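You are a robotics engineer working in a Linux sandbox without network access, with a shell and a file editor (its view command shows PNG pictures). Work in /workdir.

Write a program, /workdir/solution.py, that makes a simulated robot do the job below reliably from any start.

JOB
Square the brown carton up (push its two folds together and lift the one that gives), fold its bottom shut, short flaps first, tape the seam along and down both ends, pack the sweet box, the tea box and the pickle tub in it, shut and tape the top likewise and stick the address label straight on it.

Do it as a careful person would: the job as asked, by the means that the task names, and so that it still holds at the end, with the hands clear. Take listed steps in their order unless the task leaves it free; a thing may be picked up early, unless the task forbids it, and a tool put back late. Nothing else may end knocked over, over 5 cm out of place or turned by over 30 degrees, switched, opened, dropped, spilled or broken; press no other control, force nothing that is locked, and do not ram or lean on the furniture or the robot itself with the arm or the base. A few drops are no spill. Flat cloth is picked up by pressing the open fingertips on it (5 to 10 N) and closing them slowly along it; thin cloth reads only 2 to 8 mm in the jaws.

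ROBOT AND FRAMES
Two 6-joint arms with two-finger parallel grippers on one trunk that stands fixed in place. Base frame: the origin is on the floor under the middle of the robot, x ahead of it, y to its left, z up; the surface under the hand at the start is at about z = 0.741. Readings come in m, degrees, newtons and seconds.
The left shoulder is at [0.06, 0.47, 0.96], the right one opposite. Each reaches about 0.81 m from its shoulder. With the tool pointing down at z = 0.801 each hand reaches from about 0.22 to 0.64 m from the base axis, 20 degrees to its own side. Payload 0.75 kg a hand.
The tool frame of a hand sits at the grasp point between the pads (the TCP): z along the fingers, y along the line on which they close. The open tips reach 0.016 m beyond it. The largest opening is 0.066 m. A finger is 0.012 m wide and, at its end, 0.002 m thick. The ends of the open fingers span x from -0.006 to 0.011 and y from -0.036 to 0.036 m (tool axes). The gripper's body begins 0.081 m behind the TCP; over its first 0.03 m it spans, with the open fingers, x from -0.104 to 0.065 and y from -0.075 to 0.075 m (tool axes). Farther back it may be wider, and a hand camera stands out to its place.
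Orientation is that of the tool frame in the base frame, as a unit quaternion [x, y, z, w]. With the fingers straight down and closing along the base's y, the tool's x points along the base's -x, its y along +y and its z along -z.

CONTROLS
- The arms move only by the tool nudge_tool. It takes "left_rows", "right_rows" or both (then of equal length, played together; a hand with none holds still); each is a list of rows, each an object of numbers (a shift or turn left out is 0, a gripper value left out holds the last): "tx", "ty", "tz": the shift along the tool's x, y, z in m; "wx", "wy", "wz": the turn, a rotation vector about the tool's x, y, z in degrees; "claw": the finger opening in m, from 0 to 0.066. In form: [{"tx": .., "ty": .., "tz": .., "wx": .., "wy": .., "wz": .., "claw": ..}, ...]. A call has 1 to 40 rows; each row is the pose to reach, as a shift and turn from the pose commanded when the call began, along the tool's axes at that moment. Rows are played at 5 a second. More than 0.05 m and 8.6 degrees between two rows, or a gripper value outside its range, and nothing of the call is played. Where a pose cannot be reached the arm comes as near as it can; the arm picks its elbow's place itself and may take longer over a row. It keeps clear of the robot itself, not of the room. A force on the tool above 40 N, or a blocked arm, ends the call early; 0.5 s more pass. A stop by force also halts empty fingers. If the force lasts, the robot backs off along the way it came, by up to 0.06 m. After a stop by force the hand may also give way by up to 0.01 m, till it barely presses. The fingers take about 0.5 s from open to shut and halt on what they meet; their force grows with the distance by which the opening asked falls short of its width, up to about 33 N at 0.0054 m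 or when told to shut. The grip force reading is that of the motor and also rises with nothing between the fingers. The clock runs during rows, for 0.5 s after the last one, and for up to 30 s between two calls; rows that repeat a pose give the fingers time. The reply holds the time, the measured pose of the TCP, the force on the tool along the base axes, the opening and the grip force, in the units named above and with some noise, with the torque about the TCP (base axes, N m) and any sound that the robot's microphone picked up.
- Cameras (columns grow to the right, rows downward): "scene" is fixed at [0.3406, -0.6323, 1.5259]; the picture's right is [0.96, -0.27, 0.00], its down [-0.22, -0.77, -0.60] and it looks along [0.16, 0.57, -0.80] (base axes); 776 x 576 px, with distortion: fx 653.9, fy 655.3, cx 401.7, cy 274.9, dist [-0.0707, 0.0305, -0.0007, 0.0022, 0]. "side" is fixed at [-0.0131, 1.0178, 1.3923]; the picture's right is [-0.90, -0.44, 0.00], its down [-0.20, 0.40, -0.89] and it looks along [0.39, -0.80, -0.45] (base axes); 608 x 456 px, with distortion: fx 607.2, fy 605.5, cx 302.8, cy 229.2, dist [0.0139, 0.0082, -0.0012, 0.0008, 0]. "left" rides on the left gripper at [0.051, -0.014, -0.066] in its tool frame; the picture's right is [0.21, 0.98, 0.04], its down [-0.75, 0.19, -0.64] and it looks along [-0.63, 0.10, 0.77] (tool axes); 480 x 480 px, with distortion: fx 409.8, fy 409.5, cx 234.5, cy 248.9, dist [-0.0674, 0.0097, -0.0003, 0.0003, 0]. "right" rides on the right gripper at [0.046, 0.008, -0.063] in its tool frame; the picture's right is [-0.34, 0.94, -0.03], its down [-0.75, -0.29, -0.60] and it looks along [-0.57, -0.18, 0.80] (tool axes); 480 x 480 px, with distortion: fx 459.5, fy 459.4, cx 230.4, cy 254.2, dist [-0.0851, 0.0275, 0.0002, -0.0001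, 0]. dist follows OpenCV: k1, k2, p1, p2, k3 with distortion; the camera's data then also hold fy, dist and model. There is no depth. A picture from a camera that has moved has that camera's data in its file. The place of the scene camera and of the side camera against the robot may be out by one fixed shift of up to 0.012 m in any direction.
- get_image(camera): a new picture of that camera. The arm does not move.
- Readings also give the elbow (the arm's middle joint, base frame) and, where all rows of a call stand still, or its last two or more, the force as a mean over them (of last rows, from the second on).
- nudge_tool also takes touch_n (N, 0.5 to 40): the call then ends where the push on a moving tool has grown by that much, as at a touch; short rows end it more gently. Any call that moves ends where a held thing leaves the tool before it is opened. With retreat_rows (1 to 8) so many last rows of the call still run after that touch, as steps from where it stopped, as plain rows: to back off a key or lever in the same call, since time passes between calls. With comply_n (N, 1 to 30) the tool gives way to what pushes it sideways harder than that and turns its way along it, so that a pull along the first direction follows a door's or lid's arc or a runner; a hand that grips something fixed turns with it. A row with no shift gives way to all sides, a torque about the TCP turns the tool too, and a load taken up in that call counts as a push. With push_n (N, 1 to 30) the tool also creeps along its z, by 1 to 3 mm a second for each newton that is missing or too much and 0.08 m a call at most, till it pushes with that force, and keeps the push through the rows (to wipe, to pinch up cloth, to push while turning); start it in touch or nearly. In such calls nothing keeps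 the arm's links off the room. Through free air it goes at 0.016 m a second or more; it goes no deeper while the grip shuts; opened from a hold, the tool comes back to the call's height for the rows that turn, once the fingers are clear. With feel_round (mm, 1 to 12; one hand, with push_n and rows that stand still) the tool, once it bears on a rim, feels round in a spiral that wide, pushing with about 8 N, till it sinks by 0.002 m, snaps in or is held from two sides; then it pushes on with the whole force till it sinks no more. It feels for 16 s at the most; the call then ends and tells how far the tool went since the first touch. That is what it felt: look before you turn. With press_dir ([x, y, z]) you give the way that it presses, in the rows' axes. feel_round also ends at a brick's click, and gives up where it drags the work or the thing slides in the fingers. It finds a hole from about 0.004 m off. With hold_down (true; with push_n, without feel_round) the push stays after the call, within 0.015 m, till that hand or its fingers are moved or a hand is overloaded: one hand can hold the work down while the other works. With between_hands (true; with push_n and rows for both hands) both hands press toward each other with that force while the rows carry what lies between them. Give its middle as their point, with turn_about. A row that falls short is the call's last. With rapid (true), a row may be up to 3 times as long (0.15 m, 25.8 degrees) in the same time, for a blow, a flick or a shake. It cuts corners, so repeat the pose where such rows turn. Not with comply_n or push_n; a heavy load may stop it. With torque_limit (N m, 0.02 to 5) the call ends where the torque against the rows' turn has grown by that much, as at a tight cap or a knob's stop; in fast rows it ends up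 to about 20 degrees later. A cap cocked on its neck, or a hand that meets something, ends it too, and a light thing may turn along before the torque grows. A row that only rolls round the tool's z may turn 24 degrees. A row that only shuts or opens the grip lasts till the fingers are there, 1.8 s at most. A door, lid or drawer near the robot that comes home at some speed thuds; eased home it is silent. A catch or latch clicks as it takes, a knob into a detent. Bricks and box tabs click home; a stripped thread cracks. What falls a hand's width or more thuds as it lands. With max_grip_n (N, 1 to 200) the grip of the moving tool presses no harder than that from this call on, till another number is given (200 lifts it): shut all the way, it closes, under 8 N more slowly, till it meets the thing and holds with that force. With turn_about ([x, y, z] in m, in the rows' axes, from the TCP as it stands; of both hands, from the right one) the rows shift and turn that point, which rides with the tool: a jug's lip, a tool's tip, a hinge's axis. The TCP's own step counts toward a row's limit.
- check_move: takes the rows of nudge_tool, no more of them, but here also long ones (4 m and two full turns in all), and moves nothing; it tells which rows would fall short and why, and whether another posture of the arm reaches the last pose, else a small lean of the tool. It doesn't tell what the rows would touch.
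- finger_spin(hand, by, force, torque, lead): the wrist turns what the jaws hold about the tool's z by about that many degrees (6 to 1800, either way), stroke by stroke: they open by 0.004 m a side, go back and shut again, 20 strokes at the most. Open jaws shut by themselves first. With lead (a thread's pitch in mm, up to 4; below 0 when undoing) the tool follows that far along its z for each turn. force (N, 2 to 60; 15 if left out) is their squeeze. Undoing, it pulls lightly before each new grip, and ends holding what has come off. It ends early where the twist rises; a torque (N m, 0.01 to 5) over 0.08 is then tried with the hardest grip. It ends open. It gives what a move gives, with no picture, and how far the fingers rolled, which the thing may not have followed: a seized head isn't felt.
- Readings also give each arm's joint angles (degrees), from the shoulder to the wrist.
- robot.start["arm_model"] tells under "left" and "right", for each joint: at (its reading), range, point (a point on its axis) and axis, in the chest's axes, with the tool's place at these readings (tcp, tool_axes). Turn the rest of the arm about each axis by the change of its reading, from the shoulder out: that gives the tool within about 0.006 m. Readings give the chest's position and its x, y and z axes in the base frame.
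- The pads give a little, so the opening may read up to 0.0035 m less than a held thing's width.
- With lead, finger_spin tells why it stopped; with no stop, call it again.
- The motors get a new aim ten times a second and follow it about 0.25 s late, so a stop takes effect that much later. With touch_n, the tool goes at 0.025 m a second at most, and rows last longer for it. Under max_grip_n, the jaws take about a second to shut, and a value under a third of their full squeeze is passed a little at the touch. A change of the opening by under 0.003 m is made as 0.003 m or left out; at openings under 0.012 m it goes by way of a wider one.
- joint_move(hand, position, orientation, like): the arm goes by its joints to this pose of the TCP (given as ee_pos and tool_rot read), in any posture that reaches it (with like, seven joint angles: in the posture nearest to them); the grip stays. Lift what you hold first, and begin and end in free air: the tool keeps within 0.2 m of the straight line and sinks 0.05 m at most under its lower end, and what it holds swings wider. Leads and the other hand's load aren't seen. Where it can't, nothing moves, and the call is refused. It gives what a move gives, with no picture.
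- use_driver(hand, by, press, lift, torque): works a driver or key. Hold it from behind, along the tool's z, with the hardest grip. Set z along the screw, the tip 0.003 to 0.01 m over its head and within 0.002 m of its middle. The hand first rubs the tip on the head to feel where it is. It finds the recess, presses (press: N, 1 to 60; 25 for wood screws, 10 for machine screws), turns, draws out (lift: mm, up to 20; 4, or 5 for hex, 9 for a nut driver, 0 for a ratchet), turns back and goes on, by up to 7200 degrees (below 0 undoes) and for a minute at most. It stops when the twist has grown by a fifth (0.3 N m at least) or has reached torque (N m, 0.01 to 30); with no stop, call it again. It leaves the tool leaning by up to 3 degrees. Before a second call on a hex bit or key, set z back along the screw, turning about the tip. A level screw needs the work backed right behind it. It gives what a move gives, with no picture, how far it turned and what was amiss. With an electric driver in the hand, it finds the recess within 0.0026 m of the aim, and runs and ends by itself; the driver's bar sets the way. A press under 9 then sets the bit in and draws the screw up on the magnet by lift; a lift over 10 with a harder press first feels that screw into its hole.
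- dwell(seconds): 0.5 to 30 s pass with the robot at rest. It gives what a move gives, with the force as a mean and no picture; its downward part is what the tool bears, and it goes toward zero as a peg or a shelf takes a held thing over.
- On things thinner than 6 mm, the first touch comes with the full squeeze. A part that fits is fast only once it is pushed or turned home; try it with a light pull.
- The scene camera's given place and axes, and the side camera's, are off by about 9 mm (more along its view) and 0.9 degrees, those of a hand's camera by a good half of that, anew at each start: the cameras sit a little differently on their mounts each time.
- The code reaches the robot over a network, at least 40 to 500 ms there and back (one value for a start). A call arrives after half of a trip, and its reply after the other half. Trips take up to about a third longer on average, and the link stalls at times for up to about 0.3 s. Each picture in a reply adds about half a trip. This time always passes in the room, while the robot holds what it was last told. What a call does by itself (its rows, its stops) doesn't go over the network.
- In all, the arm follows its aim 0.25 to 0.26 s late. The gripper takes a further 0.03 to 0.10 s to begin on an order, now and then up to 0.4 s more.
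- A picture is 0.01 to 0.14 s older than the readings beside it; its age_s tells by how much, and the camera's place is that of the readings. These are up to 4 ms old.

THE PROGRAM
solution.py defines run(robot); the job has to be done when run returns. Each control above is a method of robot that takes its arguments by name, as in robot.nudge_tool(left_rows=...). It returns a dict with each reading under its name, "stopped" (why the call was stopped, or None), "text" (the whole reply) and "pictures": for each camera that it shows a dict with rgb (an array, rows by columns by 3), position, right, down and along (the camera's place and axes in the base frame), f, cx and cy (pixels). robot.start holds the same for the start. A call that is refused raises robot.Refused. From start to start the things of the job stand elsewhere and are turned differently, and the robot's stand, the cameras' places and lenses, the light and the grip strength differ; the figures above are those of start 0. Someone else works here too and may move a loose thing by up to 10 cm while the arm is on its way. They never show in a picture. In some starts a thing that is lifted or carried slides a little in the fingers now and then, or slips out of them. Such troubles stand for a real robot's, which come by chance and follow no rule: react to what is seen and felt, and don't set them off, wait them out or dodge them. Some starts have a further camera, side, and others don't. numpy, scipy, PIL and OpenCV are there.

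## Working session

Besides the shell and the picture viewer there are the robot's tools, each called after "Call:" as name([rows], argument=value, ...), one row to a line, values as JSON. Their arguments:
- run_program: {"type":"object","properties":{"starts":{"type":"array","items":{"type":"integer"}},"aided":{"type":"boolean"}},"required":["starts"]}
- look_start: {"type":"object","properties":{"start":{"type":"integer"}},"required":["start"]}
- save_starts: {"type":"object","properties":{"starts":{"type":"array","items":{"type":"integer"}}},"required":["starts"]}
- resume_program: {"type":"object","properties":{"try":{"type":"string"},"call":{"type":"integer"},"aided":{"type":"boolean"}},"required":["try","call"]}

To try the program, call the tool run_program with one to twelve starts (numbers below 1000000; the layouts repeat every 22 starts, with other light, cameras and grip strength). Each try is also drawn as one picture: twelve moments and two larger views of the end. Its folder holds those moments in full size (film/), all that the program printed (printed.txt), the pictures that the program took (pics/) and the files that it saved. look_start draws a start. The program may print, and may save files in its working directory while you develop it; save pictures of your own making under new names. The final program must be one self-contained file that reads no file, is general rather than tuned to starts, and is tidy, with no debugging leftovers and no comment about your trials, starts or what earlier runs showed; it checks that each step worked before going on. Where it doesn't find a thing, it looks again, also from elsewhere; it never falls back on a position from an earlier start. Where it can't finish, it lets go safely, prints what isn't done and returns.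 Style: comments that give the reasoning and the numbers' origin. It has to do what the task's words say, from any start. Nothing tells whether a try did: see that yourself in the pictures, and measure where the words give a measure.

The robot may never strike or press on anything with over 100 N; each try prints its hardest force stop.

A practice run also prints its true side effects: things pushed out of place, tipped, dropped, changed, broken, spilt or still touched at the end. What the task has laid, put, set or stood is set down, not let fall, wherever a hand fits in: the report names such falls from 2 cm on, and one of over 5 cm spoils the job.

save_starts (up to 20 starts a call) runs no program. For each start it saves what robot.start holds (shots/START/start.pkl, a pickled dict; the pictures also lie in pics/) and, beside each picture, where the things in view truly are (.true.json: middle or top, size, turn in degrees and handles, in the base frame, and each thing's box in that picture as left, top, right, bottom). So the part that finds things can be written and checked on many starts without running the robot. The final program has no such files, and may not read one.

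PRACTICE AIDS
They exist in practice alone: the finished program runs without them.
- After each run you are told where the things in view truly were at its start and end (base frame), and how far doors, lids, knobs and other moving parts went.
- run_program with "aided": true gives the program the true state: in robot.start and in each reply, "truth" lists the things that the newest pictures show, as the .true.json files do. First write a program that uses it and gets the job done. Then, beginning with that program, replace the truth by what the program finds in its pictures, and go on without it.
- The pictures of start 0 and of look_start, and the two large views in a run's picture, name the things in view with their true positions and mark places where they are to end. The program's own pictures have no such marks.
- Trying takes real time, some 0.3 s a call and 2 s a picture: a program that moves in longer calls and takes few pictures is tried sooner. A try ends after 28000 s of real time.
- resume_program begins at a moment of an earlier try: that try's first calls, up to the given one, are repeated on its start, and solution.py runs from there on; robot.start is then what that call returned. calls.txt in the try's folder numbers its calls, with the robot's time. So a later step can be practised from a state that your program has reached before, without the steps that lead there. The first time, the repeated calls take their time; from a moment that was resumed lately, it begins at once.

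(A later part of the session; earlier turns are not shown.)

View /workdir/v/a.png

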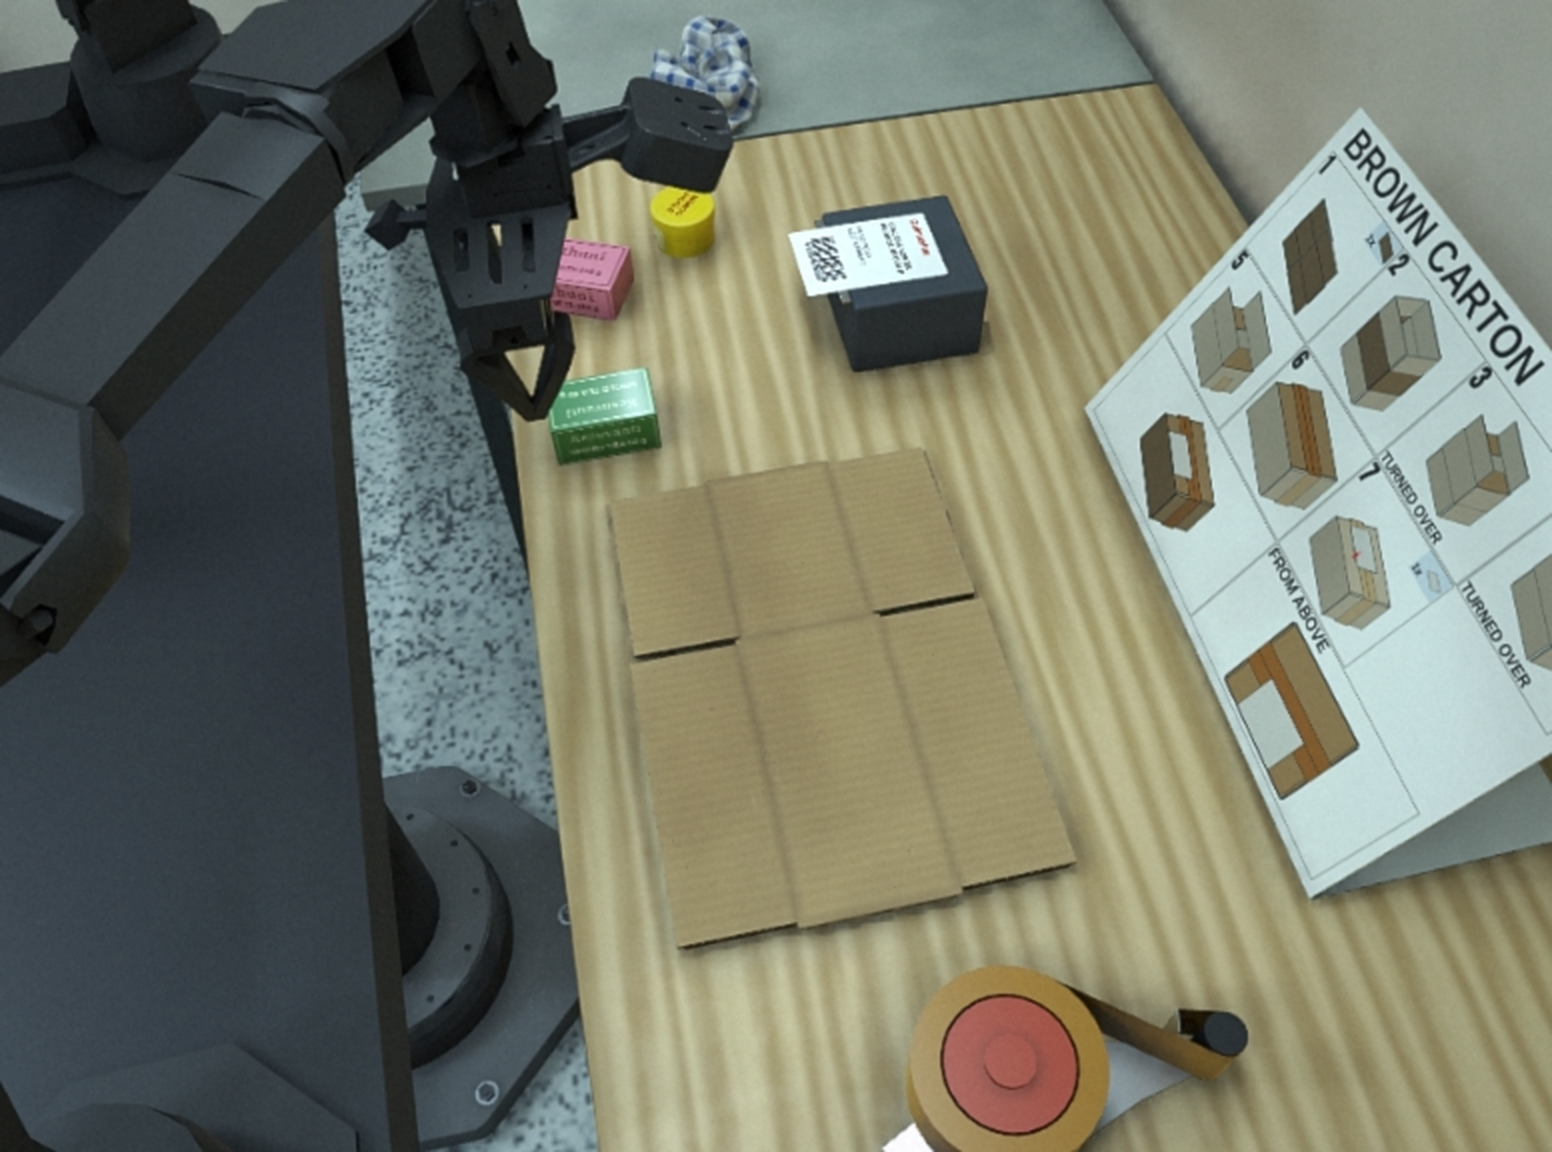

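View /workdir/v/b.png

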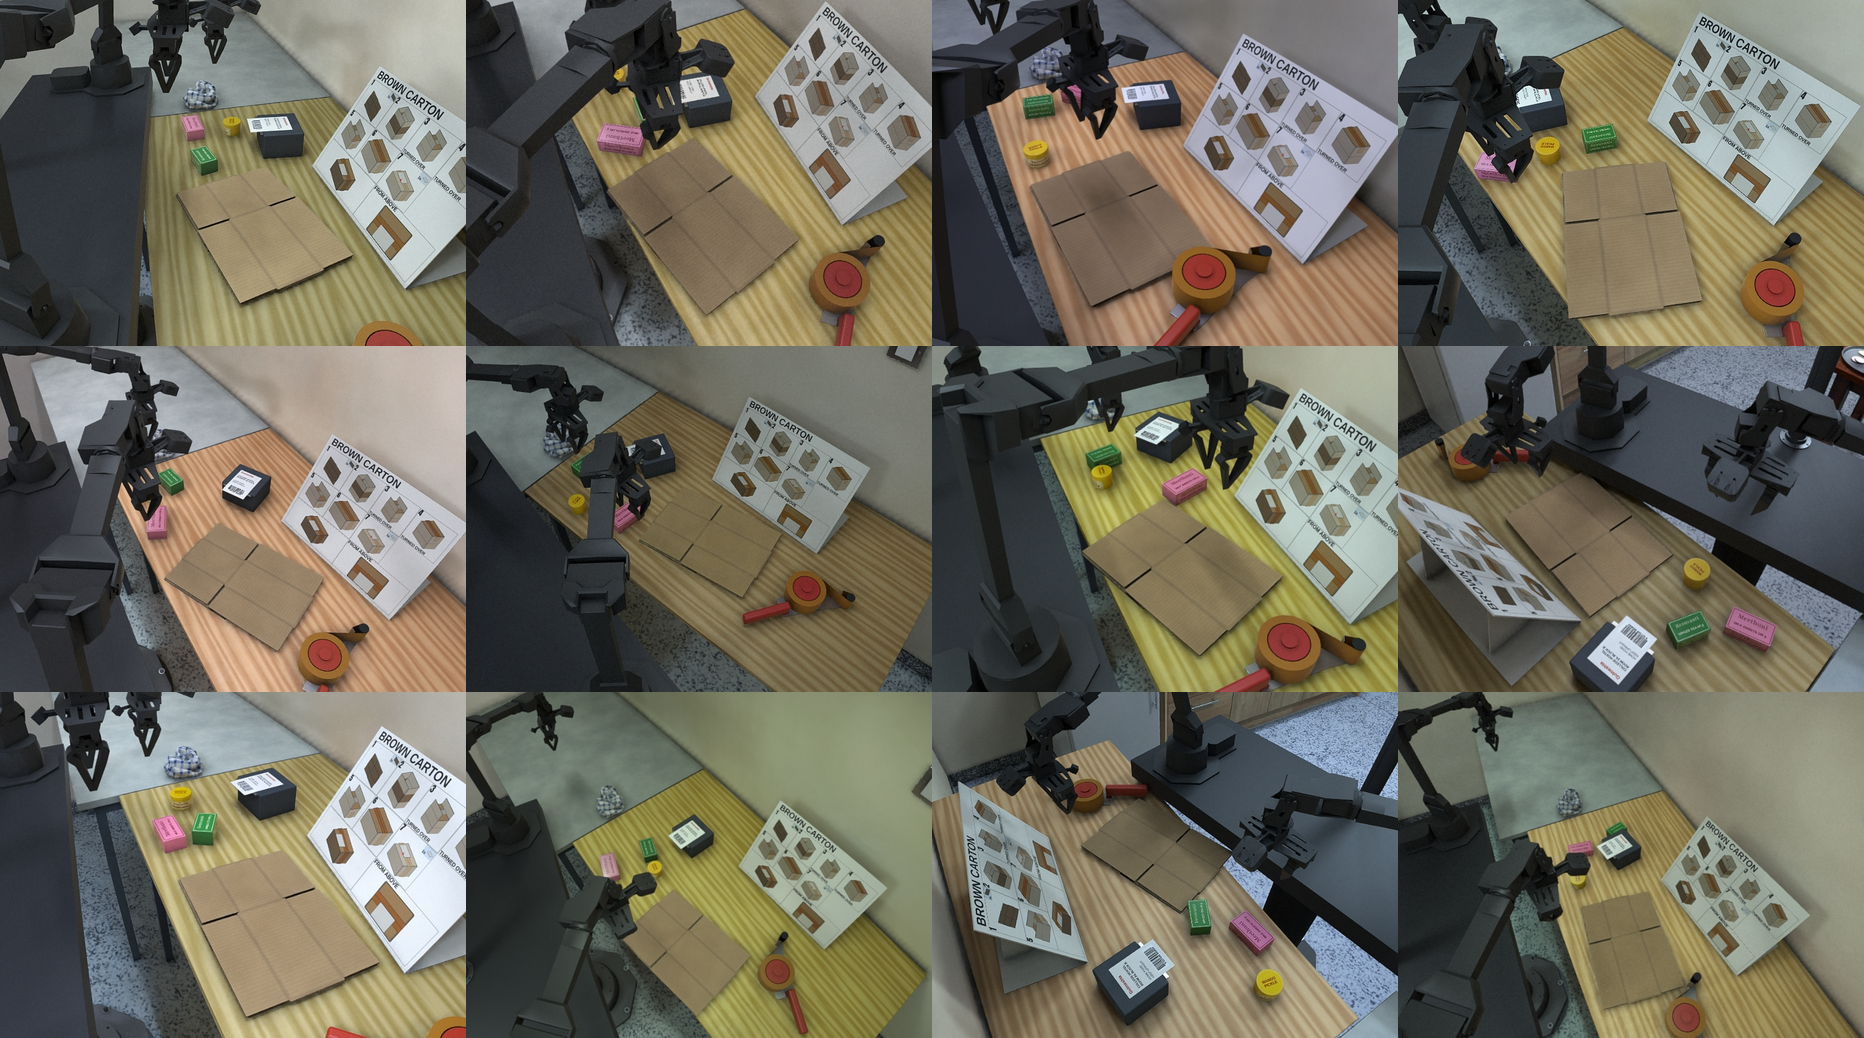

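```bash
cd /workdir; python3 - <<'E'
import json,glob,pickle,numpy as np
names=set()
for i in range(20):
    T={}
    for f in glob.glob(f'shots/{i}/pics/*.true.json'):
        for t in json.load(open(f))['things']: T[t['name']]=t
    for n in T:
        if n not in names and i>0: print(T[n])
    names|=set(T)
    s=pickle.load(open(f'shots/{i}/start.pkl','rb'))
    c=T['brown carton']
    print(i,'carton',c['centre'],c['size'],c['yaw'],'in',T['brown carton inside']['size'],'wall',T['brown carton left wall']['now'], 'sh',s['arm_model']['left']['point'][1],'side' in s['pictures'], s['left_ee_pos'],s['right_ee_pos'])
    print('    ',' '.join(f"{n[:8]} {T[n].get('centre',T[n].get('top'))[:2]} {T[n].get('yaw',0):.0f}" for n in T if not n.startswith('brown')))
print(names)
E
```

```text
0 carton [0.477, -0.1, 0.743] [0.21, 0.101, 0.004] -93.0 in [0.198, 0.138] wall 2.0 sh [0.06, 0.47, 0.0] True [0.3262, 0.1372, 1.0349] [0.3312, -0.1222, 1.0405]
     sweet bo [0.367, 0.255] -28 tea box [0.37, 0.083] 177 pickle t [0.48, 0.294] -135 address  [0.605, 0.148] -93
{'name': 'label feeder', 'centre': [0.538, 0.142, 0.782], 'size': [0.12, 0.118, 0.075], 'yaw': -92.0, 'tilt': 0, 'foot_top_z': [0.745, 0.82], 'box': [48, 76, 226, 266]}
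{'name': 'roti cloth', 'centre': [0.35, 0.481, 0.763], 'corners': [[0.296, 0.404, 0.758], [0.376, 0.413, 0.755], [0.392, 0.547, 0.775], [0.306, 0.524, 0.775]], 'top_z': 0.796, 'own_corners': [[0.352, 0.525, 0.745], [0.383, 0.463, 0.745], [0.294, 0.407, 0.747], [0.306, 0.524, 0.775]], 'lies_open': 0.17}
1 carton [0.397, -0.095, 0.746] [0.21, 0.101, 0.004] -72.0 in [0.198, 0.138] wall 2.0 sh [0.06, 0.47, 0.0] True [0.3713, 0.1908, 1.0131] [0.2686, -0.1067, 1.0705]
     sweet bo [0.304, 0.261] -81 tea box [0.324, 0.076] 108 pickle t [0.422, 0.242] -98 address  [0.512, 0.143] -92 label fe [0.538, 0.142] -92 roti clo [0.35, 0.481] 0
2 carton [0.401, -0.193, 0.748] [0.21, 0.101, 0.004] -75.0 in [0.198, 0.138] wall 2.0 sh [0.06, 0.47, 0.0] True [0.349, 0.0502, 0.9781] [0.345, -0.2357, 1.0466]
     sweet bo [0.331, -0.009] 146 tea box [0.418, 0.049] -93 pickle t [0.377, 0.201] 176 address  [0.532, 0.028] -98 label fe [0.558, 0.024] -98
3 carton [0.405, -0.103, 0.749] [0.21, 0.101, 0.004] -92.0 in [0.198, 0.138] wall 2.0 sh [0.06, 0.47, 0.0] True [0.3133, 0.1653, 1.0666] [0.3892, -0.1475, 0.9742]
     sweet bo [0.532, 0.273] 119 tea box [0.41, 0.282] 162 pickle t [0.332, 0.08] -4 address  [0.646, 0.107] -111
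{'name': 'brown carton right top flap', 'centre': [0.514, -0.334, 0.749], 'handles': [[0.54, -0.35, 0.749]], 'moves': 'turns', 'axis': [-0.53, -0.85, 0.03], 'pivot': [0.482, -0.314, 0.749], 'now': -0.0, 'shut_open': [90.0, 0.0]}
4 carton [0.538, -0.137, 0.746] [0.21, 0.101, 0.004] -122.0 in [0.198, 0.138] wall 2.0 sh [0.06, 0.47, 0.0] True [0.334, 0.116, 0.9966] [0.3245, -0.1403, 1.0521]
     sweet bo [0.375, 0.117] -48 tea box [0.613, 0.036] 155 pickle t [0.493, 0.081] 138 address  [0.533, 0.231] -112 label fe [0.557, 0.221] -112
5 carton [0.46, -0.073, 0.741] [0.21, 0.101, 0.004] -63.0 in [0.198, 0.138] wall 2.0 sh [0.06, 0.47, 0.0] True [0.4003, 0.3054, 0.974] [0.2808, -0.0665, 1.0611]
     sweet bo [0.355, 0.15] 68 tea box [0.459, 0.303] 101 pickle t [0.37, 0.286] 48 address  [0.635, 0.13] -61 roti clo [0.501, 0.525] 0 label fe [0.658, 0.143] -61
6 carton [0.528, -0.147, 0.746] [0.21, 0.101, 0.004] -73.0 in [0.198, 0.138] wall 2.0 sh [0.06, 0.47, 0.0] True [0.3335, 0.1182, 1.0344] [0.3115, -0.167, 1.0468]
     sweet bo [0.396, 0.002] 3 tea box [0.412, 0.262] -173 pickle t [0.303, 0.136] -161 address  [0.582, 0.144] -110 label fe [0.606, 0.135] -110
7 carton [0.36, -0.242, 0.747] [0.21, 0.101, 0.004] -69.0 in [0.198, 0.138] wall 2.0 sh [0.06, 0.47, 0.0] True [0.3517, -0.0012, 0.9497] [0.434, -0.3579, 1.0197]
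     sweet bo [0.501, -0.094] 16 tea box [0.351, 0.102] -169 pickle t [0.323, 0.021] -96 address  [0.506, 0.092] -59 label fe [0.529, 0.106] -59
{'name': 'leaflet', 'centre': [0.577, -0.415, 0.874], 'size': [0.42, 0.193, 0.265], 'yaw': -99.0, 'tilt': 0, 'foot_top_z': [0.741, 1.007]}
{'name': 'red tape gun', 'centre': [0.296, -0.709, 0.77], 'size': [0.307, 0.125, 0.058], 'yaw': -58.0, 'tilt': 0, 'foot_top_z': [0.741, 0.799], 'handles': [[0.231, -0.639, 0.77]]}
8 carton [0.351, -0.248, 0.743] [0.21, 0.101, 0.004] -106.0 in [0.198, 0.138] wall 2.0 sh [0.06, 0.47, 0.0] True [0.2884, 0.0014, 1.0371] [0.387, -0.409, 0.9833]
     sweet bo [0.34, 0.116] 96 tea box [0.413, 0.008] 146 pickle t [0.288, -0.042] -104 address  [0.539, -0.07] -96 leaflet [0.577, -0.415] -99 red tape [0.296, -0.709] -58
9 carton [0.508, -0.109, 0.735] [0.21, 0.101, 0.004] -87.0 in [0.198, 0.138] wall 2.0 sh [0.06, 0.47, 0.0] True [0.3746, 0.1846, 0.9642] [0.2656, -0.1143, 1.0607]
     sweet bo [0.395, 0.14] 94 tea box [0.48, 0.126] 64 pickle t [0.46, 0.28] -17 address  [0.644, 0.199] -82 label fe [0.669, 0.202] -82 roti clo [0.527, 0.499] 0
10 carton [0.44, -0.124, 0.75] [0.21, 0.101, 0.004] -70.0 in [0.198, 0.138] wall 2.0 sh [0.06, 0.47, 0.0] True [0.3251, 0.7167, 0.9811] [0.3228, -0.1427, 1.0198]
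     sweet bo [0.347, 0.195] 82 tea box [0.506, 0.201] -98 pickle t [0.495, 0.109] -91 address  [0.652, 0.166] -78 roti clo [0.454, 0.511] 0
11 carton [0.301, -0.249, 0.745] [0.21, 0.101, 0.004] -80.0 in [0.198, 0.138] wall 2.0 sh [0.06, 0.47, 0.0] True [0.2874, -0.0035, 0.9486] [0.4975, -0.4683, 0.9412]
     sweet bo [0.328, 0.031] -95 tea box [0.39, -0.083] -127 pickle t [0.402, 0.139] 158 address  [0.588, -0.056] -94 leaflet [0.679, -0.404] -109 red tape [0.311, -0.605] -43
12 carton [0.521, -0.136, 0.739] [0.21, 0.101, 0.004] -100.0 in [0.198, 0.138] wall 2.0 sh [0.06, 0.47, 0.0] True [0.3231, 0.7193, 1.0077] [0.3178, -0.1531, 1.0501]
     sweet bo [0.503, 0.224] 170 tea box [0.677, 0.255] -166 pickle t [0.443, 0.086] -101 address  [0.617, 0.14] -81 roti clo [0.558, 0.517] 0
13 carton [0.505, -0.108, 0.742] [0.21, 0.101, 0.004] -94.0 in [0.198, 0.138] wall 2.0 sh [0.06, 0.47, 0.0] True [0.3075, 0.1752, 1.0761] [0.3329, -0.1142, 0.9864]
     sweet bo [0.43, 0.238] 173 tea box [0.557, 0.237] 132 pickle t [0.412, 0.088] -8 address  [0.638, 0.138] -94
14 carton [0.468, -0.073, 0.74] [0.21, 0.101, 0.004] -71.0 in [0.198, 0.138] wall 2.0 sh [0.06, 0.47, 0.0] True [0.2716, 0.1023, 1.0642] [0.3778, -0.1753, 0.9967]
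     sweet bo [0.409, 0.272] -59 tea box [0.335, 0.145] 60 pickle t [0.299, -0.058] -98 address  [0.572, 0.173] -74
15 carton [0.351, -0.146, 0.735] [0.21, 0.101, 0.004] -84.0 in [0.198, 0.138] wall 2.0 sh [0.06, 0.47, 0.0] True [0.3192, 0.154, 1.0614] [0.3208, -0.148, 1.0129]
     sweet bo [0.375, 0.042] -143 tea box [0.327, 0.159] -35 pickle t [0.533, 0.236] 150 address  [0.486, 0.125] -105
16 carton [0.504, -0.144, 0.734] [0.21, 0.101, 0.004] -103.0 in [0.198, 0.138] wall 2.0 sh [0.06, 0.47, 0.0] True [0.3429, 0.0826, 0.9741] [0.3252, -0.1379, 1.0545]
     sweet bo [0.345, 0.173] -94 tea box [0.336, 0.026] -63 pickle t [0.407, 0.035] 170 address  [0.514, 0.153] -80 label fe [0.539, 0.158] -80
17 carton [0.452, -0.067, 0.74] [0.21, 0.101, 0.004] -89.0 in [0.198, 0.138] wall 2.0 sh [0.06, 0.47, 0.0] True [0.4044, 0.2955, 0.9665] [0.2835, -0.0531, 1.0647]
     sweet bo [0.442, 0.296] -154 tea box [0.465, 0.159] -175 pickle t [0.319, 0.185] -138 address  [0.585, 0.188] -82 label fe [0.611, 0.192] -82 roti clo [0.448, 0.586] 0
18 carton [0.46, -0.062, 0.735] [0.21, 0.101, 0.004] -84.0 in [0.198, 0.138] wall 2.0 sh [0.06, 0.47, 0.0] True [0.2633, 0.1219, 1.0698] [0.3309, -0.1196, 0.9892]
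     sweet bo [0.465, 0.12] 128 tea box [0.392, 0.31] -70 pickle t [0.324, 0.171] -152 address  [0.587, 0.162] -79 red tape [0.444, -0.412] 59
19 carton [0.456, -0.063, 0.734] [0.21, 0.101, 0.004] -60.0 in [0.198, 0.138] wall 2.0 sh [0.06, 0.47, 0.0] True [0.3198, 0.1511, 1.0624] [0.3333, -0.113, 1.0187]
     sweet bo [0.429, 0.203] 83 tea box [0.333, 0.299] 93 pickle t [0.31, 0.132] -151 address  [0.572, 0.173] -80
{'brown carton left wall', 'brown carton back wall', 'label feeder', 'brown carton', 'address label', 'brown carton right bottom flap', 'leaflet', 'brown carton back top flap', 'brown carton front top flap', 'brown carton front bottom flap', 'red tape gun', 'pickle tub', 'brown carton back bottom flap', 'brown carton inside', 'brown carton left top flap', 'sweet box', 'roti cloth', 'brown carton right top flap', 'brown carton right wall', 'tea box', 'brown carton left bottom flap'}
```

```bash
cd /workdir; python3 - <<'E'
from PIL import Image
W=Image.new('RGB',(4*466,2*346))
for i in range(7):
    W.paste(Image.open(f'shots/{i+13}/pics/000_scene.png').resize((466,346),Image.LANCZOS),((i%4)*466,(i//4)*346))
W.save('v/b.png')
import json,glob,pickle
for i in range(20):
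    T={}
    for f in glob.glob(f'shots/{i}/pics/*.true.json'):
        for t in json.load(open(f))['things']: T[t['name']]=t
    s=pickle.load(open(f'shots/{i}/start.pkl','rb'))
    p=s['pictures']
    print(i,[T[n]['size'] for n in ('sweet box','tea box','pickle tub')],p['scene']['position'],p['scene']['rgb'].shape[:2],p['scene']['f'],p['left']['f'],p['right']['f'],p['side']['position'])
E
```

```text
0 [[0.103, 0.055, 0.037], [0.082, 0.051, 0.041], [0.057, 0.057, 0.04]] [ 0.3406 -0.6323  1.5259] (576, 776) 653.9 409.8 459.5 [-0.0131  1.0178  1.3923]
1 [[0.094, 0.051, 0.034], [0.076, 0.047, 0.038], [0.053, 0.053, 0.04]] [ 0.2925 -0.7834  1.337 ] (576, 776) 660.9 453.6 458.0 [ 0.1872 -1.605   1.2216]
2 [[0.106, 0.057, 0.038], [0.085, 0.053, 0.042], [0.056, 0.056, 0.041]] [ 0.2417 -0.6463  1.5301] (576, 776) 679.2 417.1 470.1 [-0.1345  0.4236  1.2459]
3 [[0.1, 0.054, 0.036], [0.08, 0.05, 0.04], [0.058, 0.058, 0.043]] [ 0.1486 -0.738   1.4091] (576, 776) 717.8 451.0 469.7 [0.0484 0.73   1.2634]
4 [[0.099, 0.053, 0.036], [0.079, 0.049, 0.039], [0.059, 0.059, 0.042]] [ 0.2026 -0.5604  1.5177] (576, 776) 689.8 403.3 441.2 [0.2947 0.7154 1.1191]
5 [[0.104, 0.056, 0.038], [0.083, 0.052, 0.042], [0.055, 0.055, 0.041]] [ 0.1838 -0.6087  1.5743] (576, 776) 602.1 428.8 467.8 [ 0.166  -0.8836  1.0484]
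6 [[0.102, 0.055, 0.037], [0.082, 0.051, 0.041], [0.052, 0.052, 0.045]] [ 0.0226 -0.7282  1.8647] (576, 776) 732.2 409.5 485.7 [ 0.2988 -0.9084  1.1512]
7 [[0.102, 0.055, 0.037], [0.082, 0.051, 0.041], [0.052, 0.052, 0.044]] [ 0.1485 -0.8641  1.4561] (576, 776) 731.1 491.9 437.7 [0.6648 0.5927 1.1415]
8 [[0.097, 0.052, 0.035], [0.077, 0.048, 0.039], [0.059, 0.059, 0.046]] [0.7856 0.0842 1.5768] (576, 776) 688.4 454.3 417.9 [0.1608 0.5898 1.2475]
9 [[0.099, 0.053, 0.036], [0.079, 0.049, 0.039], [0.058, 0.058, 0.043]] [ 0.2725 -0.7147  1.3443] (576, 776) 694.4 477.7 396.1 [0.1976 0.7525 1.0675]
10 [[0.103, 0.056, 0.037], [0.082, 0.051, 0.041], [0.053, 0.053, 0.043]] [ 0.3498 -0.5011  1.8172] (576, 776) 545.8 465.0 479.2 [ 0.205  -1.2696  1.1752]
11 [[0.096, 0.052, 0.034], [0.076, 0.048, 0.038], [0.058, 0.058, 0.042]] [0.755  0.2036 1.5397] (576, 776) 613.7 460.1 419.3 [0.3038 0.945  1.3213]
12 [[0.095, 0.051, 0.034], [0.076, 0.048, 0.038], [0.059, 0.059, 0.041]] [ 0.3336 -0.5435  1.6722] (576, 776) 492.7 495.7 482.9 [ 0.0324 -1.0489  1.4363]
13 [[0.104, 0.056, 0.037], [0.083, 0.052, 0.041], [0.056, 0.056, 0.042]] [ 0.3453 -0.6595  1.4985] (576, 776) 609.0 512.6 474.9 [0.0994 0.7014 1.1374]
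14 [[0.1, 0.054, 0.036], [0.08, 0.05, 0.04], [0.052, 0.052, 0.045]] [ 0.2718 -0.6544  1.4271] (576, 776) 717.4 423.9 411.6 [ 0.2692 -1.1692  1.1186]
15 [[0.107, 0.058, 0.038], [0.085, 0.053, 0.043], [0.056, 0.056, 0.041]] [0.4006 0.6387 1.3165] (576, 776) 680.6 420.0 486.1 [-0.0232 -1.0653  1.3592]
16 [[0.099, 0.053, 0.035], [0.079, 0.049, 0.039], [0.052, 0.052, 0.04]] [ 0.4011 -0.7065  1.4783] (576, 776) 732.2 402.3 428.2 [-0.2201  0.3931  1.0606]
17 [[0.096, 0.052, 0.035], [0.077, 0.048, 0.038], [0.055, 0.055, 0.046]] [ 0.2675 -0.6639  1.3992] (576, 776) 647.1 426.1 443.9 [-0.1881  0.5111  1.1892]
18 [[0.099, 0.054, 0.036], [0.08, 0.05, 0.04], [0.059, 0.059, 0.042]] [0.3222 0.6431 1.4887] (576, 776) 598.1 473.7 445.6 [-0.2518 -0.5084  1.1238]
19 [[0.107, 0.058, 0.039], [0.086, 0.053, 0.043], [0.053, 0.053, 0.044]] [ 0.2545 -0.676   1.4416] (576, 776) 674.4 429.9 443.9 [-0.4671 -1.7922  1.6175]
```

View /workdir/v/b.png

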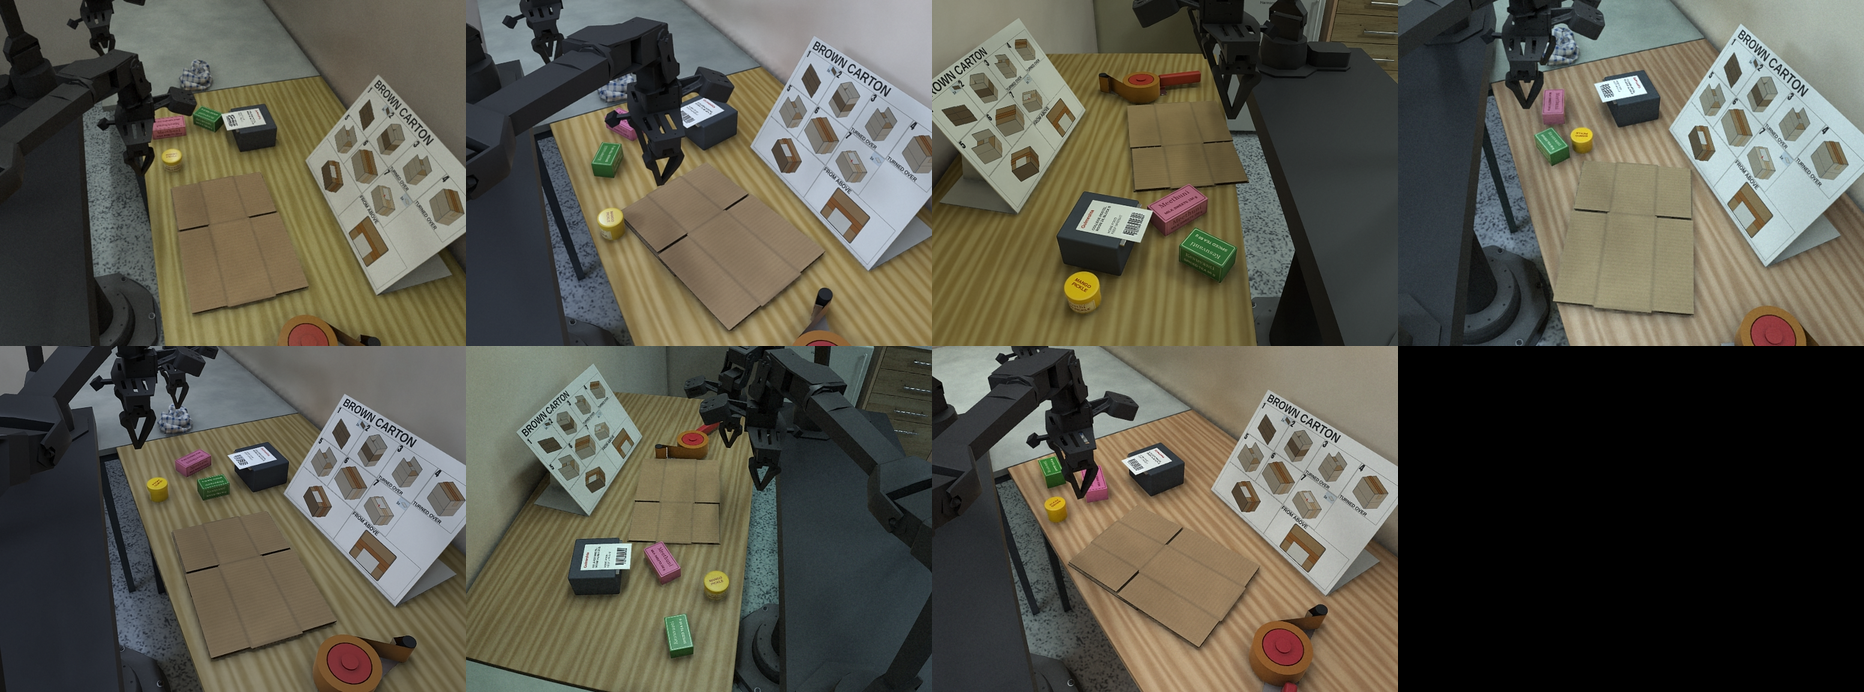

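```bash
cd /workdir; mkdir -p src exp; cat > src/base0.py <<'E'
import numpy as np, cv2, pickle, time, os
from scipy.spatial.transform import Rotation as Rot, Slerp

def unit(v):
    v=np.asarray(v,float); return v/np.linalg.norm(v)
def frame(z,y):
    z=unit(z); y=np.asarray(y,float); y=unit(y-z*(y@z)); return np.column_stack([np.cross(y,z),y,z])
def frame_zx(z,x):
    z=unit(z); x=np.asarray(x,float); x=unit(x-z*(x@z)); return np.column_stack([x,np.cross(z,x),z])
def rot(axis,deg): return Rot.from_rotvec(unit(axis)*np.radians(deg)).as_matrix()
UP=np.array([0,0,1.])
class Bot:
    def __init__(s,robot):
        s.r=robot; s.last=robot.start
        s.cmd={h:s.pose(h) for h in ('left','right')}
        s.truth={}
        s.note(robot.start)
    def note(s,r):
        t=r.get('truth')
        if t:
            if isinstance(t,dict): t=t.get('things',[])
            for x in t: s.truth[x['name']]=x
    def pose(s,h):
        return np.array(s.last[h+'_ee_pos']),Rot.from_quat(s.last[h+'_tool_rot']).as_matrix()
    def rows(s,h,path):
        p0,R0=s.cmd[h]; out=[]
        for p,R,c in path:
            t=R0.T@(p-p0); w=Rot.from_matrix(R0.T@R).as_rotvec(degrees=True)
            d=dict(zip(('tx','ty','tz','wx','wy','wz'),map(float,[*t,*w])))
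            if c is not None: d['claw']=float(c)
            out.append(d)
        return out
    def play(s,paths,**kw):
        n=len(next(iter(paths.values())))
        for i in range(0,n,40):
            a={h+'_rows':s.rows(h,p[i:i+40]) for h,p in paths.items()}
            r=s.r.nudge_tool(**a,**kw); s.last=r; s.note(r)
            for h,p in paths.items():
                s.cmd[h]=p[i:i+40][-1][:2]
            if r['stopped']:
                print('STOP',r['stopped'])
                for h in paths: s.cmd[h]=s.pose(h)
                break
        return r
    def move(s,step=0.04,ang=8,n=1,opts={},**goals):
        for h,g in goals.items():
            p0,R0=s.cmd[h]
            n=max(n,int(np.ceil(np.linalg.norm(np.array(g[0])-p0)/step)),int(np.ceil(np.degrees(Rot.from_matrix(R0.T@g[1]).magnitude())/ang)))
        paths={}
        for h,g in goals.items():
            p0,R0=s.cmd[h]; w=Rot.from_matrix(R0.T@g[1]).as_rotvec()
            paths[h]=[(p0+(np.array(g[0])-p0)*k/n,R0@Rot.from_rotvec(w*k/n).as_matrix(),g[2] if len(g)>2 else None) for k in range(1,n+1)]
        return s.play(paths,**opts)
    def show(s,tag,hs=('left','right')):
        for h in hs:
            p,R=s.pose(h); pc,Rc=s.cmd[h]
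            print(f"{tag} t={s.last['time']} {h[0]} p={p.round(4).tolist()} e={((p-pc)*1000).round(1).tolist()} er={Rot.from_matrix(R@Rc.T).as_rotvec(degrees=True).round(1).tolist()} F={s.last[h+'_ft_force']} w={s.last[h+'_width']} g={s.last[h+'_grip_force']} q={s.last[h+'_joint angles']}")
    def pic(s,c):
        r=s.r.get_image(camera=c); s.note(r); return r['pictures'][c]
E
cat > exp/e1.py <<'E'
def run(robot):
    print(os.getcwd(), os.listdir('.'), [m for m in dir(robot) if not m.startswith('_')])
    b=Bot(robot)
    print(type(robot.start.get('truth')))
    t0=time.time()
    R=frame([0,0,-1],[0,1,0])
    r=b.move(right=([0.45,-0.45,1.03],R)); print(r['text']); print(list(r), list(r['pictures'])); b.show('a'); print(time.time()-t0)
    r=robot.get_image(camera='right'); print(r['text'], list(r)); b.note(r); print(time.time()-t0)
    print(b.truth.get('red tape gun'))
    g=np.array(b.truth['red tape gun']['centre'])
    print(robot.check_move(right_rows=[dict(tx=0.1),dict(tx=-0.8)])['text'])
    def lookat(h,target,d,dist,up):
        pic=robot.start['pictures'][h]; p0=np.array(robot.start[h+'_ee_pos']); R0=Rot.from_quat(robot.start[h+'_tool_rot']).as_matrix()
        C=R0.T@np.column_stack([pic['right'],pic['down'],pic['along']]); c=R0.T@(pic['position']-p0)
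        Rt=frame_zx(d,up)@frame_zx(C[:,2],[1,0,0]).T
        p=np.array(target)-unit(d)*dist-Rt@c
        b.move(**{h:(p,Rt)}); b.show('look',[h]); b.pic(h)
    lookat('right',g,[0.1,0,-1],0.3,[-1,0,0])
    lookat('right',g+[0.09,0.06,0],[0.1,0,-1],0.18,[-1,0,0])
    lookat('right',g+[0.09,0.06,0],[0.6,0,-1],0.2,[-1,0,0])
    lookat('right',g+[0.09,0.06,0],[0.3,-0.9,-1],0.2,[-1,1,0])
    lookat('right',g+[0.09,0.06,0],[-0.5,-0.9,-0.8],0.2,[0,1,0])
    lookat('right',g+[0.09,0.06,0],[0.1,0,-1],0.25,[-1,0,0])
    lookat('right',g+[0.09,0.06,0],[0.0,0.9,-0.8],0.2,[0,-1,0])
    lookat('right',g+[0.09,0.06,0],[-0.7,0.7,-0.8],0.2,[1,-1,0])
    lookat('right',g+[0.09,0.06,0],[0.0,0.9,-0.8],0.3,[0,-1,0])
    b.move(right=([0.5,-0.3,1.05],R)); b.pic('right')
    lookat('right',[0.77,-0.3,0.87],[1,0,-0.8],0.33,[-1,0,-1])
    b.pic('scene')
    print(time.time()-t0)
E
cat src/base0.py exp/e1.py > solution.py
```

```text
(no output)
```

Call:
run_program(starts=[0], aided=true)

```text
start 0: the program ran to its end; ended at 28 s after 26 calls; force stops 0; side effects: none; picture: runs/002_start0/film.png
truly, at the start (base frame, m): brown carton middle [0.477, -0.1, 0.743], turned -93.0 degrees; sweet box middle [0.367, 0.255, 0.76], turned -28.0 degrees; brown carton inside top [0.432, -0.098, 0.82], turned -93.0 degrees; tea box middle [0.37, 0.083, 0.762], turned 177.0 degrees; pickle tub middle [0.48, 0.294, 0.761], turned -135.0 degrees; address label middle [0.605, 0.148, 0.816], turned -93.0 degrees; brown carton left bottom flap middle [0.394, -0.066, 0.75], turned to 0.0 degrees (shut 90.0, open 0.0); brown carton front bottom flap middle [0.388, -0.096, 0.743], turned to 0.0 degrees (shut 90.0, open 0.0); brown carton back bottom flap middle [0.38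, -0.245, 0.752], turned to 0.0 degrees (shut 90.0, open 0.0); brown carton left wall middle [0.478, -0.07, 0.75], turned to 2.0 degrees (shut 90.0, open 0.0); brown carton right bottom flap middle [0.383, -0.276, 0.746], turned to -0.0 degrees (shut 90.0, open 0.0); brown carton back wall middle [0.469, -0.25, 0.752], turned to 178.0 degrees (shut 90.0, open 0.0); brown carton right wall middle [0.467, -0.28, 0.746], turned to 2.0 degrees (shut 90.0, open 0.0); brown carton left top flap middle [0.563, -0.075, 0.75], turned to 0.0 degrees (shut 90.0, open 0.0); brown carton front top flap middle [0.566, -0.105, 0.743], turned to 0.0 degrees (shut 90.0, open 0.0); brown carton back top flap middle [0.558, -0.255, 0.752], turned to 0.0 degrees (shut 90.0, open 0.0)
truly, at the end (base frame, m): brown carton middle [0.477, -0.1, 0.743], turned -93.0 degrees; sweet box middle [0.367, 0.255, 0.76], turned -28.0 degrees; brown carton inside top [0.432, -0.098, 0.82], turned -93.0 degrees; tea box middle [0.37, 0.083, 0.762], turned 177.0 degrees; pickle tub middle [0.48, 0.294, 0.761], turned -135.0 degrees; address label middle [0.605, 0.148, 0.816], turned -93.0 degrees; brown carton back top flap middle [0.558, -0.255, 0.752], turned to 0.0 degrees (shut 90.0, open 0.0); brown carton right top flap middle [0.552, -0.284, 0.746], turned to -0.0 degrees (shut 90.0, open 0.0); brown carton back wall middle [0.469, -0.25, 0.752], turned to 178.0 degrees (shut 90.0, open 0.0); brown carton right wall middle [0.467, -0.28, 0.746], turned to 2.0 degrees (shut 90.0, open 0.0); leaflet middle [0.83, -0.214, 0.874], turned -93.0 degrees; red tape gun middle [0.468, -0.494, 0.77], turned 21.0 degrees; brown carton front top flap middle [0.566, -0.105, 0.743], turned to 0.0 degrees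 (shut 90.0, open 0.0); brown carton back bottom flap middle [0.38, -0.245, 0.752], turned to 0.0 degrees (shut 90.0, open 0.0); brown carton right bottom flap middle [0.383, -0.276, 0.746], turned to -0.0 degrees (shut 90.0, open 0.0); brown carton left bottom flap middle [0.394, -0.066, 0.75], turned to 0.0 degrees (shut 90.0, open 0.0)
truly, parts that move: brown carton left bottom flap turns from 90 (shut) to 0 (open) degrees: 0 at the start, 0 to 0 on the way, 0 at the end; brown carton front bottom flap turns from 90 (shut) to 0 (open) degrees: 0 at the start, 0 to 0 on the way, 0 at the end; brown carton back bottom flap turns from 90 (shut) to 0 (open) degrees: 0 at the start, 0 to 0 on the way, 0 at the end; brown carton left wall turns from 90 (shut) to 0 (open) degrees: 2 at the start, 2 to 2 on the way, 2 at the end; brown carton right bottom flap turns from 90 (shut) to 0 (open) degrees: -0 at the start, -0 to -0 on the way, -0 at the end; brown carton back wall turns from 90 (shut) to 0 (open) degrees: 178 at the start, 178 to 178 on the way, 178 at the end; brown carton right wall turns from 90 (shut) to 0 (open) degrees: 2 at the start, 2 to 2 on the way, 2 at the end; brown carton left top flap turns from 90 (shut) to 0 (open) degrees: 0 at the start, 0 to 0 on the way, 0 at the end
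right_joint angles', 'right_elbow', "right joints allow a turn about the tool's z of", 'chest position', 'chest axes', 'truth', 'pictures'] []
a t=2.5 l p=[0.3259, 0.137, 1.0349] e=[-0.3, -0.2, 0.0] er=[-0.1, 0.1, 0.0] F=[-0.9, 0.2, -0.7] w=0.066 g=0.0 q=[51.4, 14.0, 0.0, 76.4, 0.1, 90.9, 51.1]
a t=2.5 r p=[0.445, -0.4486, 1.0258] e=[-5.0, 1.4, -4.2] er=[0.7, 0.3, -0.3] F=[-5.3, 0.4, -1.9] w=0.066 g=0.1 q=[2.8, 5.5, 0.0, 89.7, 0.7, 85.1, 3.1]
1.498323678970337
taken ['stopped', 'text', 'taken', 'truth', 'pictures']
2.084259510040283
{'name': 'red tape gun', 'centre': [0.468, -0.494, 0.77], 'size': [0.307, 0.125, 0.058], 'yaw': 21.0, 'tilt': 0, 'foot_top_z': [0.741, 0.799], 'handles': [[0.387, -0.544, 0.77]]}
right hand would fall short: row 2 (row 2: the arm is stretched; short by 0.648 m and 0.0 degrees; no clear posture reaches the last pose from here)
look t=4.3 r p=[0.4467, -0.4849, 0.9873] e=[-0.5, 3.7, -2.3] er=[0.8, 0.1, -0.1] F=[-7.1, 0.7, -1.4] w=0.066 g=0.0 q=[-7.2, 26.8, 0.0, 71.6, 10.5, 111.7, -2.9]
look t=6.3 r p=[0.55, -0.4251, 0.8689] e=[0.9, 3.5, -1.3] er=[1.0, 0.4, -0.0] F=[-11.9, -1.0, 0.2] w=0.066 g=0.0 q=[-0.2, 58.5, 0.0, 36.8, 14.6, 113.5, 5.3]
look t=8.1 r p=[0.4959, -0.4255, 0.8645] e=[-1.0, 3.1, -9.5] er=[0.9, 1.4, -0.3] F=[7.0, 0.4, -1.5] w=0.066 g=0.2 q=[-0.2, 26.9, 0.0, 91.4, 14.5, 67.5, -5.8]
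look t=10.4 r p=[0.534, -0.3498, 0.8555] e=[-2.1, 2.4, -0.5] er=[1.1, 0.4, 0.1] F=[-6.8, -2.5, 0.5] w=0.066 g=0.0 q=[16.9, 38.7, 0.0, 71.8, -6.8, 77.4, 62.6]
look t=12.3 r p=[0.5868, -0.3464, 0.8451] e=[-22.4, 5.2, 3.3] er=[3.4, -1.7, 13.1] F=[-7.1, -2.5, 0.8] w=0.066 g=0.0 q=[15.1, 68.4, 0.0, 17.8, -5.6, 111.1, 86.9]
look t=15.7 r p=[0.5343, -0.4442, 0.9386] e=[-7.8, -15.6, -1.2] er=[3.3, -1.7, 12.0] F=[-12.1, 0.9, -1.2] w=0.066 g=0.1 q=[-0.7, 51.4, 0.0, 36.8, 10.6, 121.0, -7.4]
look t=19.1 r p=[0.568, -0.5243, 0.844] e=[15.4, -0.9, -6.9] er=[3.5, -1.7, 12.4] F=[-9.2, 2.1, 0.2] w=0.066 g=0.1 q=[-10.4, 51.8, 0.0, 51.1, 11.1, 93.5, -116.0]
look t=20.6 r p=[0.5965, -0.5137, 0.8429] e=[-23.5, -10.1, -3.8] er=[2.7, -1.7, -12.3] F=[-6.6, 0.7, 0.5] w=0.066 g=0.0 q=[-7.1, 69.2, 0.0, 17.1, 7.2, 112.1, -130.6]
look t=22.8 r p=[0.5095, -0.5931, 0.8968] e=[-43.1, 5.0, -20.6] er=[3.0, -1.2, -11.3] F=[7.4, -3.7, -0.6] w=0.066 g=0.1 q=[-21.3, 36.1, 0.0, 70.0, 14.1, 88.8, -104.2]
look t=27.6 r p=[0.5855, -0.3039, 1.0301] e=[10.5, -9.3, 2.7] er=[2.0, -1.6, -11.8] F=[2.3, 1.7, 1.4] w=0.066 g=0.0 q=[15.8, 23.4, 0.0, 66.3, 5.2, 67.7, 24.7]
23.535863876342773
```

```bash
cd /workdir; ls -R runs/002_start0 | head -60; head -c 3000 runs/002_start0/printed.txt; cat runs/002_start0/calls.txt | head -40; cat > mont.py <<'E'
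import sys,glob
from PIL import Image, ImageDraw
def mont(files,out,cols=4,w=480):
    ims=[Image.open(f).convert('RGB') for f in files]
    ims=[i.resize((w,int(i.height*w/i.width)),Image.LANCZOS) for i in ims]
    h=max(i.height for i in ims); rows=(len(ims)+cols-1)//cols
    W=Image.new('RGB',(min(cols,len(ims))*w,rows*h))
    for k,(i,f) in enumerate(zip(ims,files)):
        ImageDraw.Draw(i).text((3,3),f.split('/')[-1],fill=(255,255,0)); W.paste(i,((k%cols)*w,(k//cols)*h))
    W.save(out)
if __name__=='__main__':
    mont(sys.argv[4:],sys.argv[1],int(sys.argv[2]),int(sys.argv[3]))
E
python3 mont.py v/a.png 4 480 $(ls runs/002_start0/pics/*right.png | tail -n 11)
```

```text
runs/002_start0:
calls.txt
film
film.png
pics
printed.txt
solution.py

runs/002_start0/film:
00_0s.png
01_6s.png
02_6s.png
03_12s.png
04_12s.png
05_19s.png
06_19s.png
07_26s.png
08_26s.png
09_28s.png
10_28s.png
11_28s.png

runs/002_start0/pics:
000_left.json
000_left.png
000_right.json
000_right.png
000_scene.json
000_scene.png
000_side.json
000_side.png
002_right.json
002_right.png
005_right.json
005_right.png
008_right.json
008_right.png
010_right.json
010_right.png
012_right.json
012_right.png
015_right.json
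015_right.png
017_right.json
017_right.png
020_right.json
020_right.png
022_right.json
022_right.png
024_right.json
024_right.png
027_right.json
027_right.png
029_right.json
029_right.png
030_scene.json
030_scene.png
/workdir/runs/002_start0 ['.link', 'solution.py', 'printed.txt', 'pics'] ['Refused', 'start']
<class 'list'>
time: 2.5
left_ee_pos: [0.3259, 0.137, 1.0349]
left_tool_rot: [0.002, 1.0, 0.008, -0.008]
left_ft_force: [-0.9, 0.2, -0.7]
left_wrist_torque: [0.02, -0.03, -0.03]
left_width: 0.066
left_grip_force: 0.0
left_joint angles: [51.4, 14.0, 0.0, 76.4, 0.1, 90.9, 51.1]
left_elbow: [0.1412, 0.3681, 1.237]
right_ee_pos: [0.445, -0.4486, 1.0258]
right_tool_rot: [0.003, 1.0, 0.006, -0.003]
right_ft_force: [-5.3, 0.4, -1.9]
right_wrist_torque: [-0.06, -0.02, -0.02]
right_width: 0.066
right_grip_force: 0.1
right_joint angles: [2.8, 5.5, 0.0, 89.7, 0.7, 85.1, 3.1]
right_elbow: [0.1481, -0.466, 1.2528]
right joints allow a turn about the tool's z of: [170.0, -170.0]
chest position: [0.0001, 0.0001, 0.96]
chest axes: [[1.0, 0.0, 0.0], [0.0, 1.0, 0.0], [0.0, 0.0, 1.0]]
['stopped', 'text', 'time', 'left_ee_pos', 'left_tool_rot', 'left_ft_force', 'left_wrist_torque', 'left_width', 'left_grip_force', 'left_joint angles', 'left_elbow', 'right_ee_pos', 'right_tool_rot', 'right_ft_force', 'right_wrist_torque', 'right_width', 'right_grip_force', 'right_joint angles', 'right_elbow', "right joints allow a turn about the tool's z of", 'chest position', 'chest axes', 'truth', 'pictures'] []
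a t=2.5 l p=[0.3259, 0.137, 1.0349] e=[-0.3, -0.2, 0.0] er=[-0.1, 0.1, 0.0] F=[-0.9, 0.2, -0.7] w=0.066 g=0.0 q=[51.4, 14.0, 0.0, 76.4, 0.1, 90.9, 51.1]
a t=2.5 r p=[0.445, -0.4486, 1.0258] e=[-5.0, 1.4, -4.2] er=[0.7, 0.3, -0.3] F=[-5.3, 0.4, -1.9] w=0.066 g=0.1 q=[2.8, 5.5, 0.0, 89.7, 0.7, 85.1, 3.1]
1.498323678970337
taken ['stopped', 'text', 'taken', 'truth', 'pictures']
2.084259510040283
{'name': 'red tape gun', 'centre': [0.468, -0.494, 0.77], 'size': [0.307, 0.125, 0.058], 'yaw': 21.0, 'tilt': 0, 'foot_top_z': [0.741, 0.799], 'handles': [[0.387, -0.544, 0.77]]}
right hand would fall short: row 2 (row 2: the arm is stretched; short by 0.648 m and 0.0 degrees; no clear posture reaches the last pose from here)
look t=4.3 r p=[0.4467, -0.4849, 0.9873] e=[-0.5, 3.7, -2.3] er=[0.8, 0.1, -0.1] F=[-7.1, 0.7, -1.4] w=0.066 g=0.0 q=[-7.2, 26.8, 0.0, 71.6, 10.5, 111.7, -2.9]
look t=6.3 r p=[0.55, -0.4251, 0.8689] e=[0.9, 3.5, -1.3] er=[1.0, 0.4, -0.0] F=[-11.9, -1.0, 0.2] w=0.066 g=0.0 q=[-0.2, 58.5, 0.0, 36.8, 14.6, 113.5, 5.3]
look t=8.1 r p=[0.4959, -0.4255, 0.8645] e=[-1.0, 3.1, -9.5] er=[0.9, 1.4, -0.3] F=[7.0, 0.4, -1.5] w=0.066 g=0.2 q=[-0.2, 26.9, 0.0, 91.4, 14.5, 67.5, -5.8]
look t=10.4 r p=[0.534, -0.3498, 0.8555] e=[-2.1, 2.4, -0.5] er=[1.1, 0.4, 0.1] F=[-6.8, -2.5, 0.5] w=0.066 g=0.0 q=[16.9, 38.7, 0.0, 71.8, -6.8, 77.4, 62.6]
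look t=12.3 r p=[0.5868, -0.3464, 0.8451] e=[-22.4, 5.2, 3.3] er=[3.4, -1.7, 13.1] F=[-7.1, -2.5, 0.8] w=0.066 g=0.0 q=[15.1, 68.4, 0.0, 17.8, -5.6, 111.1, 86.9]
look t=15.7 r p=[0.5343, -0.4442, 0.9386] e=[-7.8, -15.6, -1.2] er=[3.3, -1.7, 12.0] F=[-12.1, 0.9, -1.2] w=0.066 g=0.1 q=[-0.7, 51.4, 0.0, 36.8, 10.6, 121.0, -7.4]
look t=19.1 r p=[0.568, -01 2.5 s nudge_tool
2 2.6 s get_image
3 2.8 s check_move
4 4.3 s nudge_tool
5 4.5 s get_image
6 6.3 s nudge_tool
7 6.4 s get_image
8 8.1 s nudge_tool
9 8.2 s get_image
10 10.4 s nudge_tool
11 10.6 s get_image
12 12.3 s nudge_tool
13 12.5 s get_image
14 15.7 s nudge_tool
15 15.8 s get_image
16 19.1 s nudge_tool
17 19.3 s get_image
18 20.6 s nudge_tool
19 20.8 s get_image
20 22.8 s nudge_tool
21 22.9 s get_image
22 26.1 s nudge_tool
23 26.2 s get_image
24 27.6 s nudge_tool
25 27.8 s get_image
26 28.0 s get_image
```

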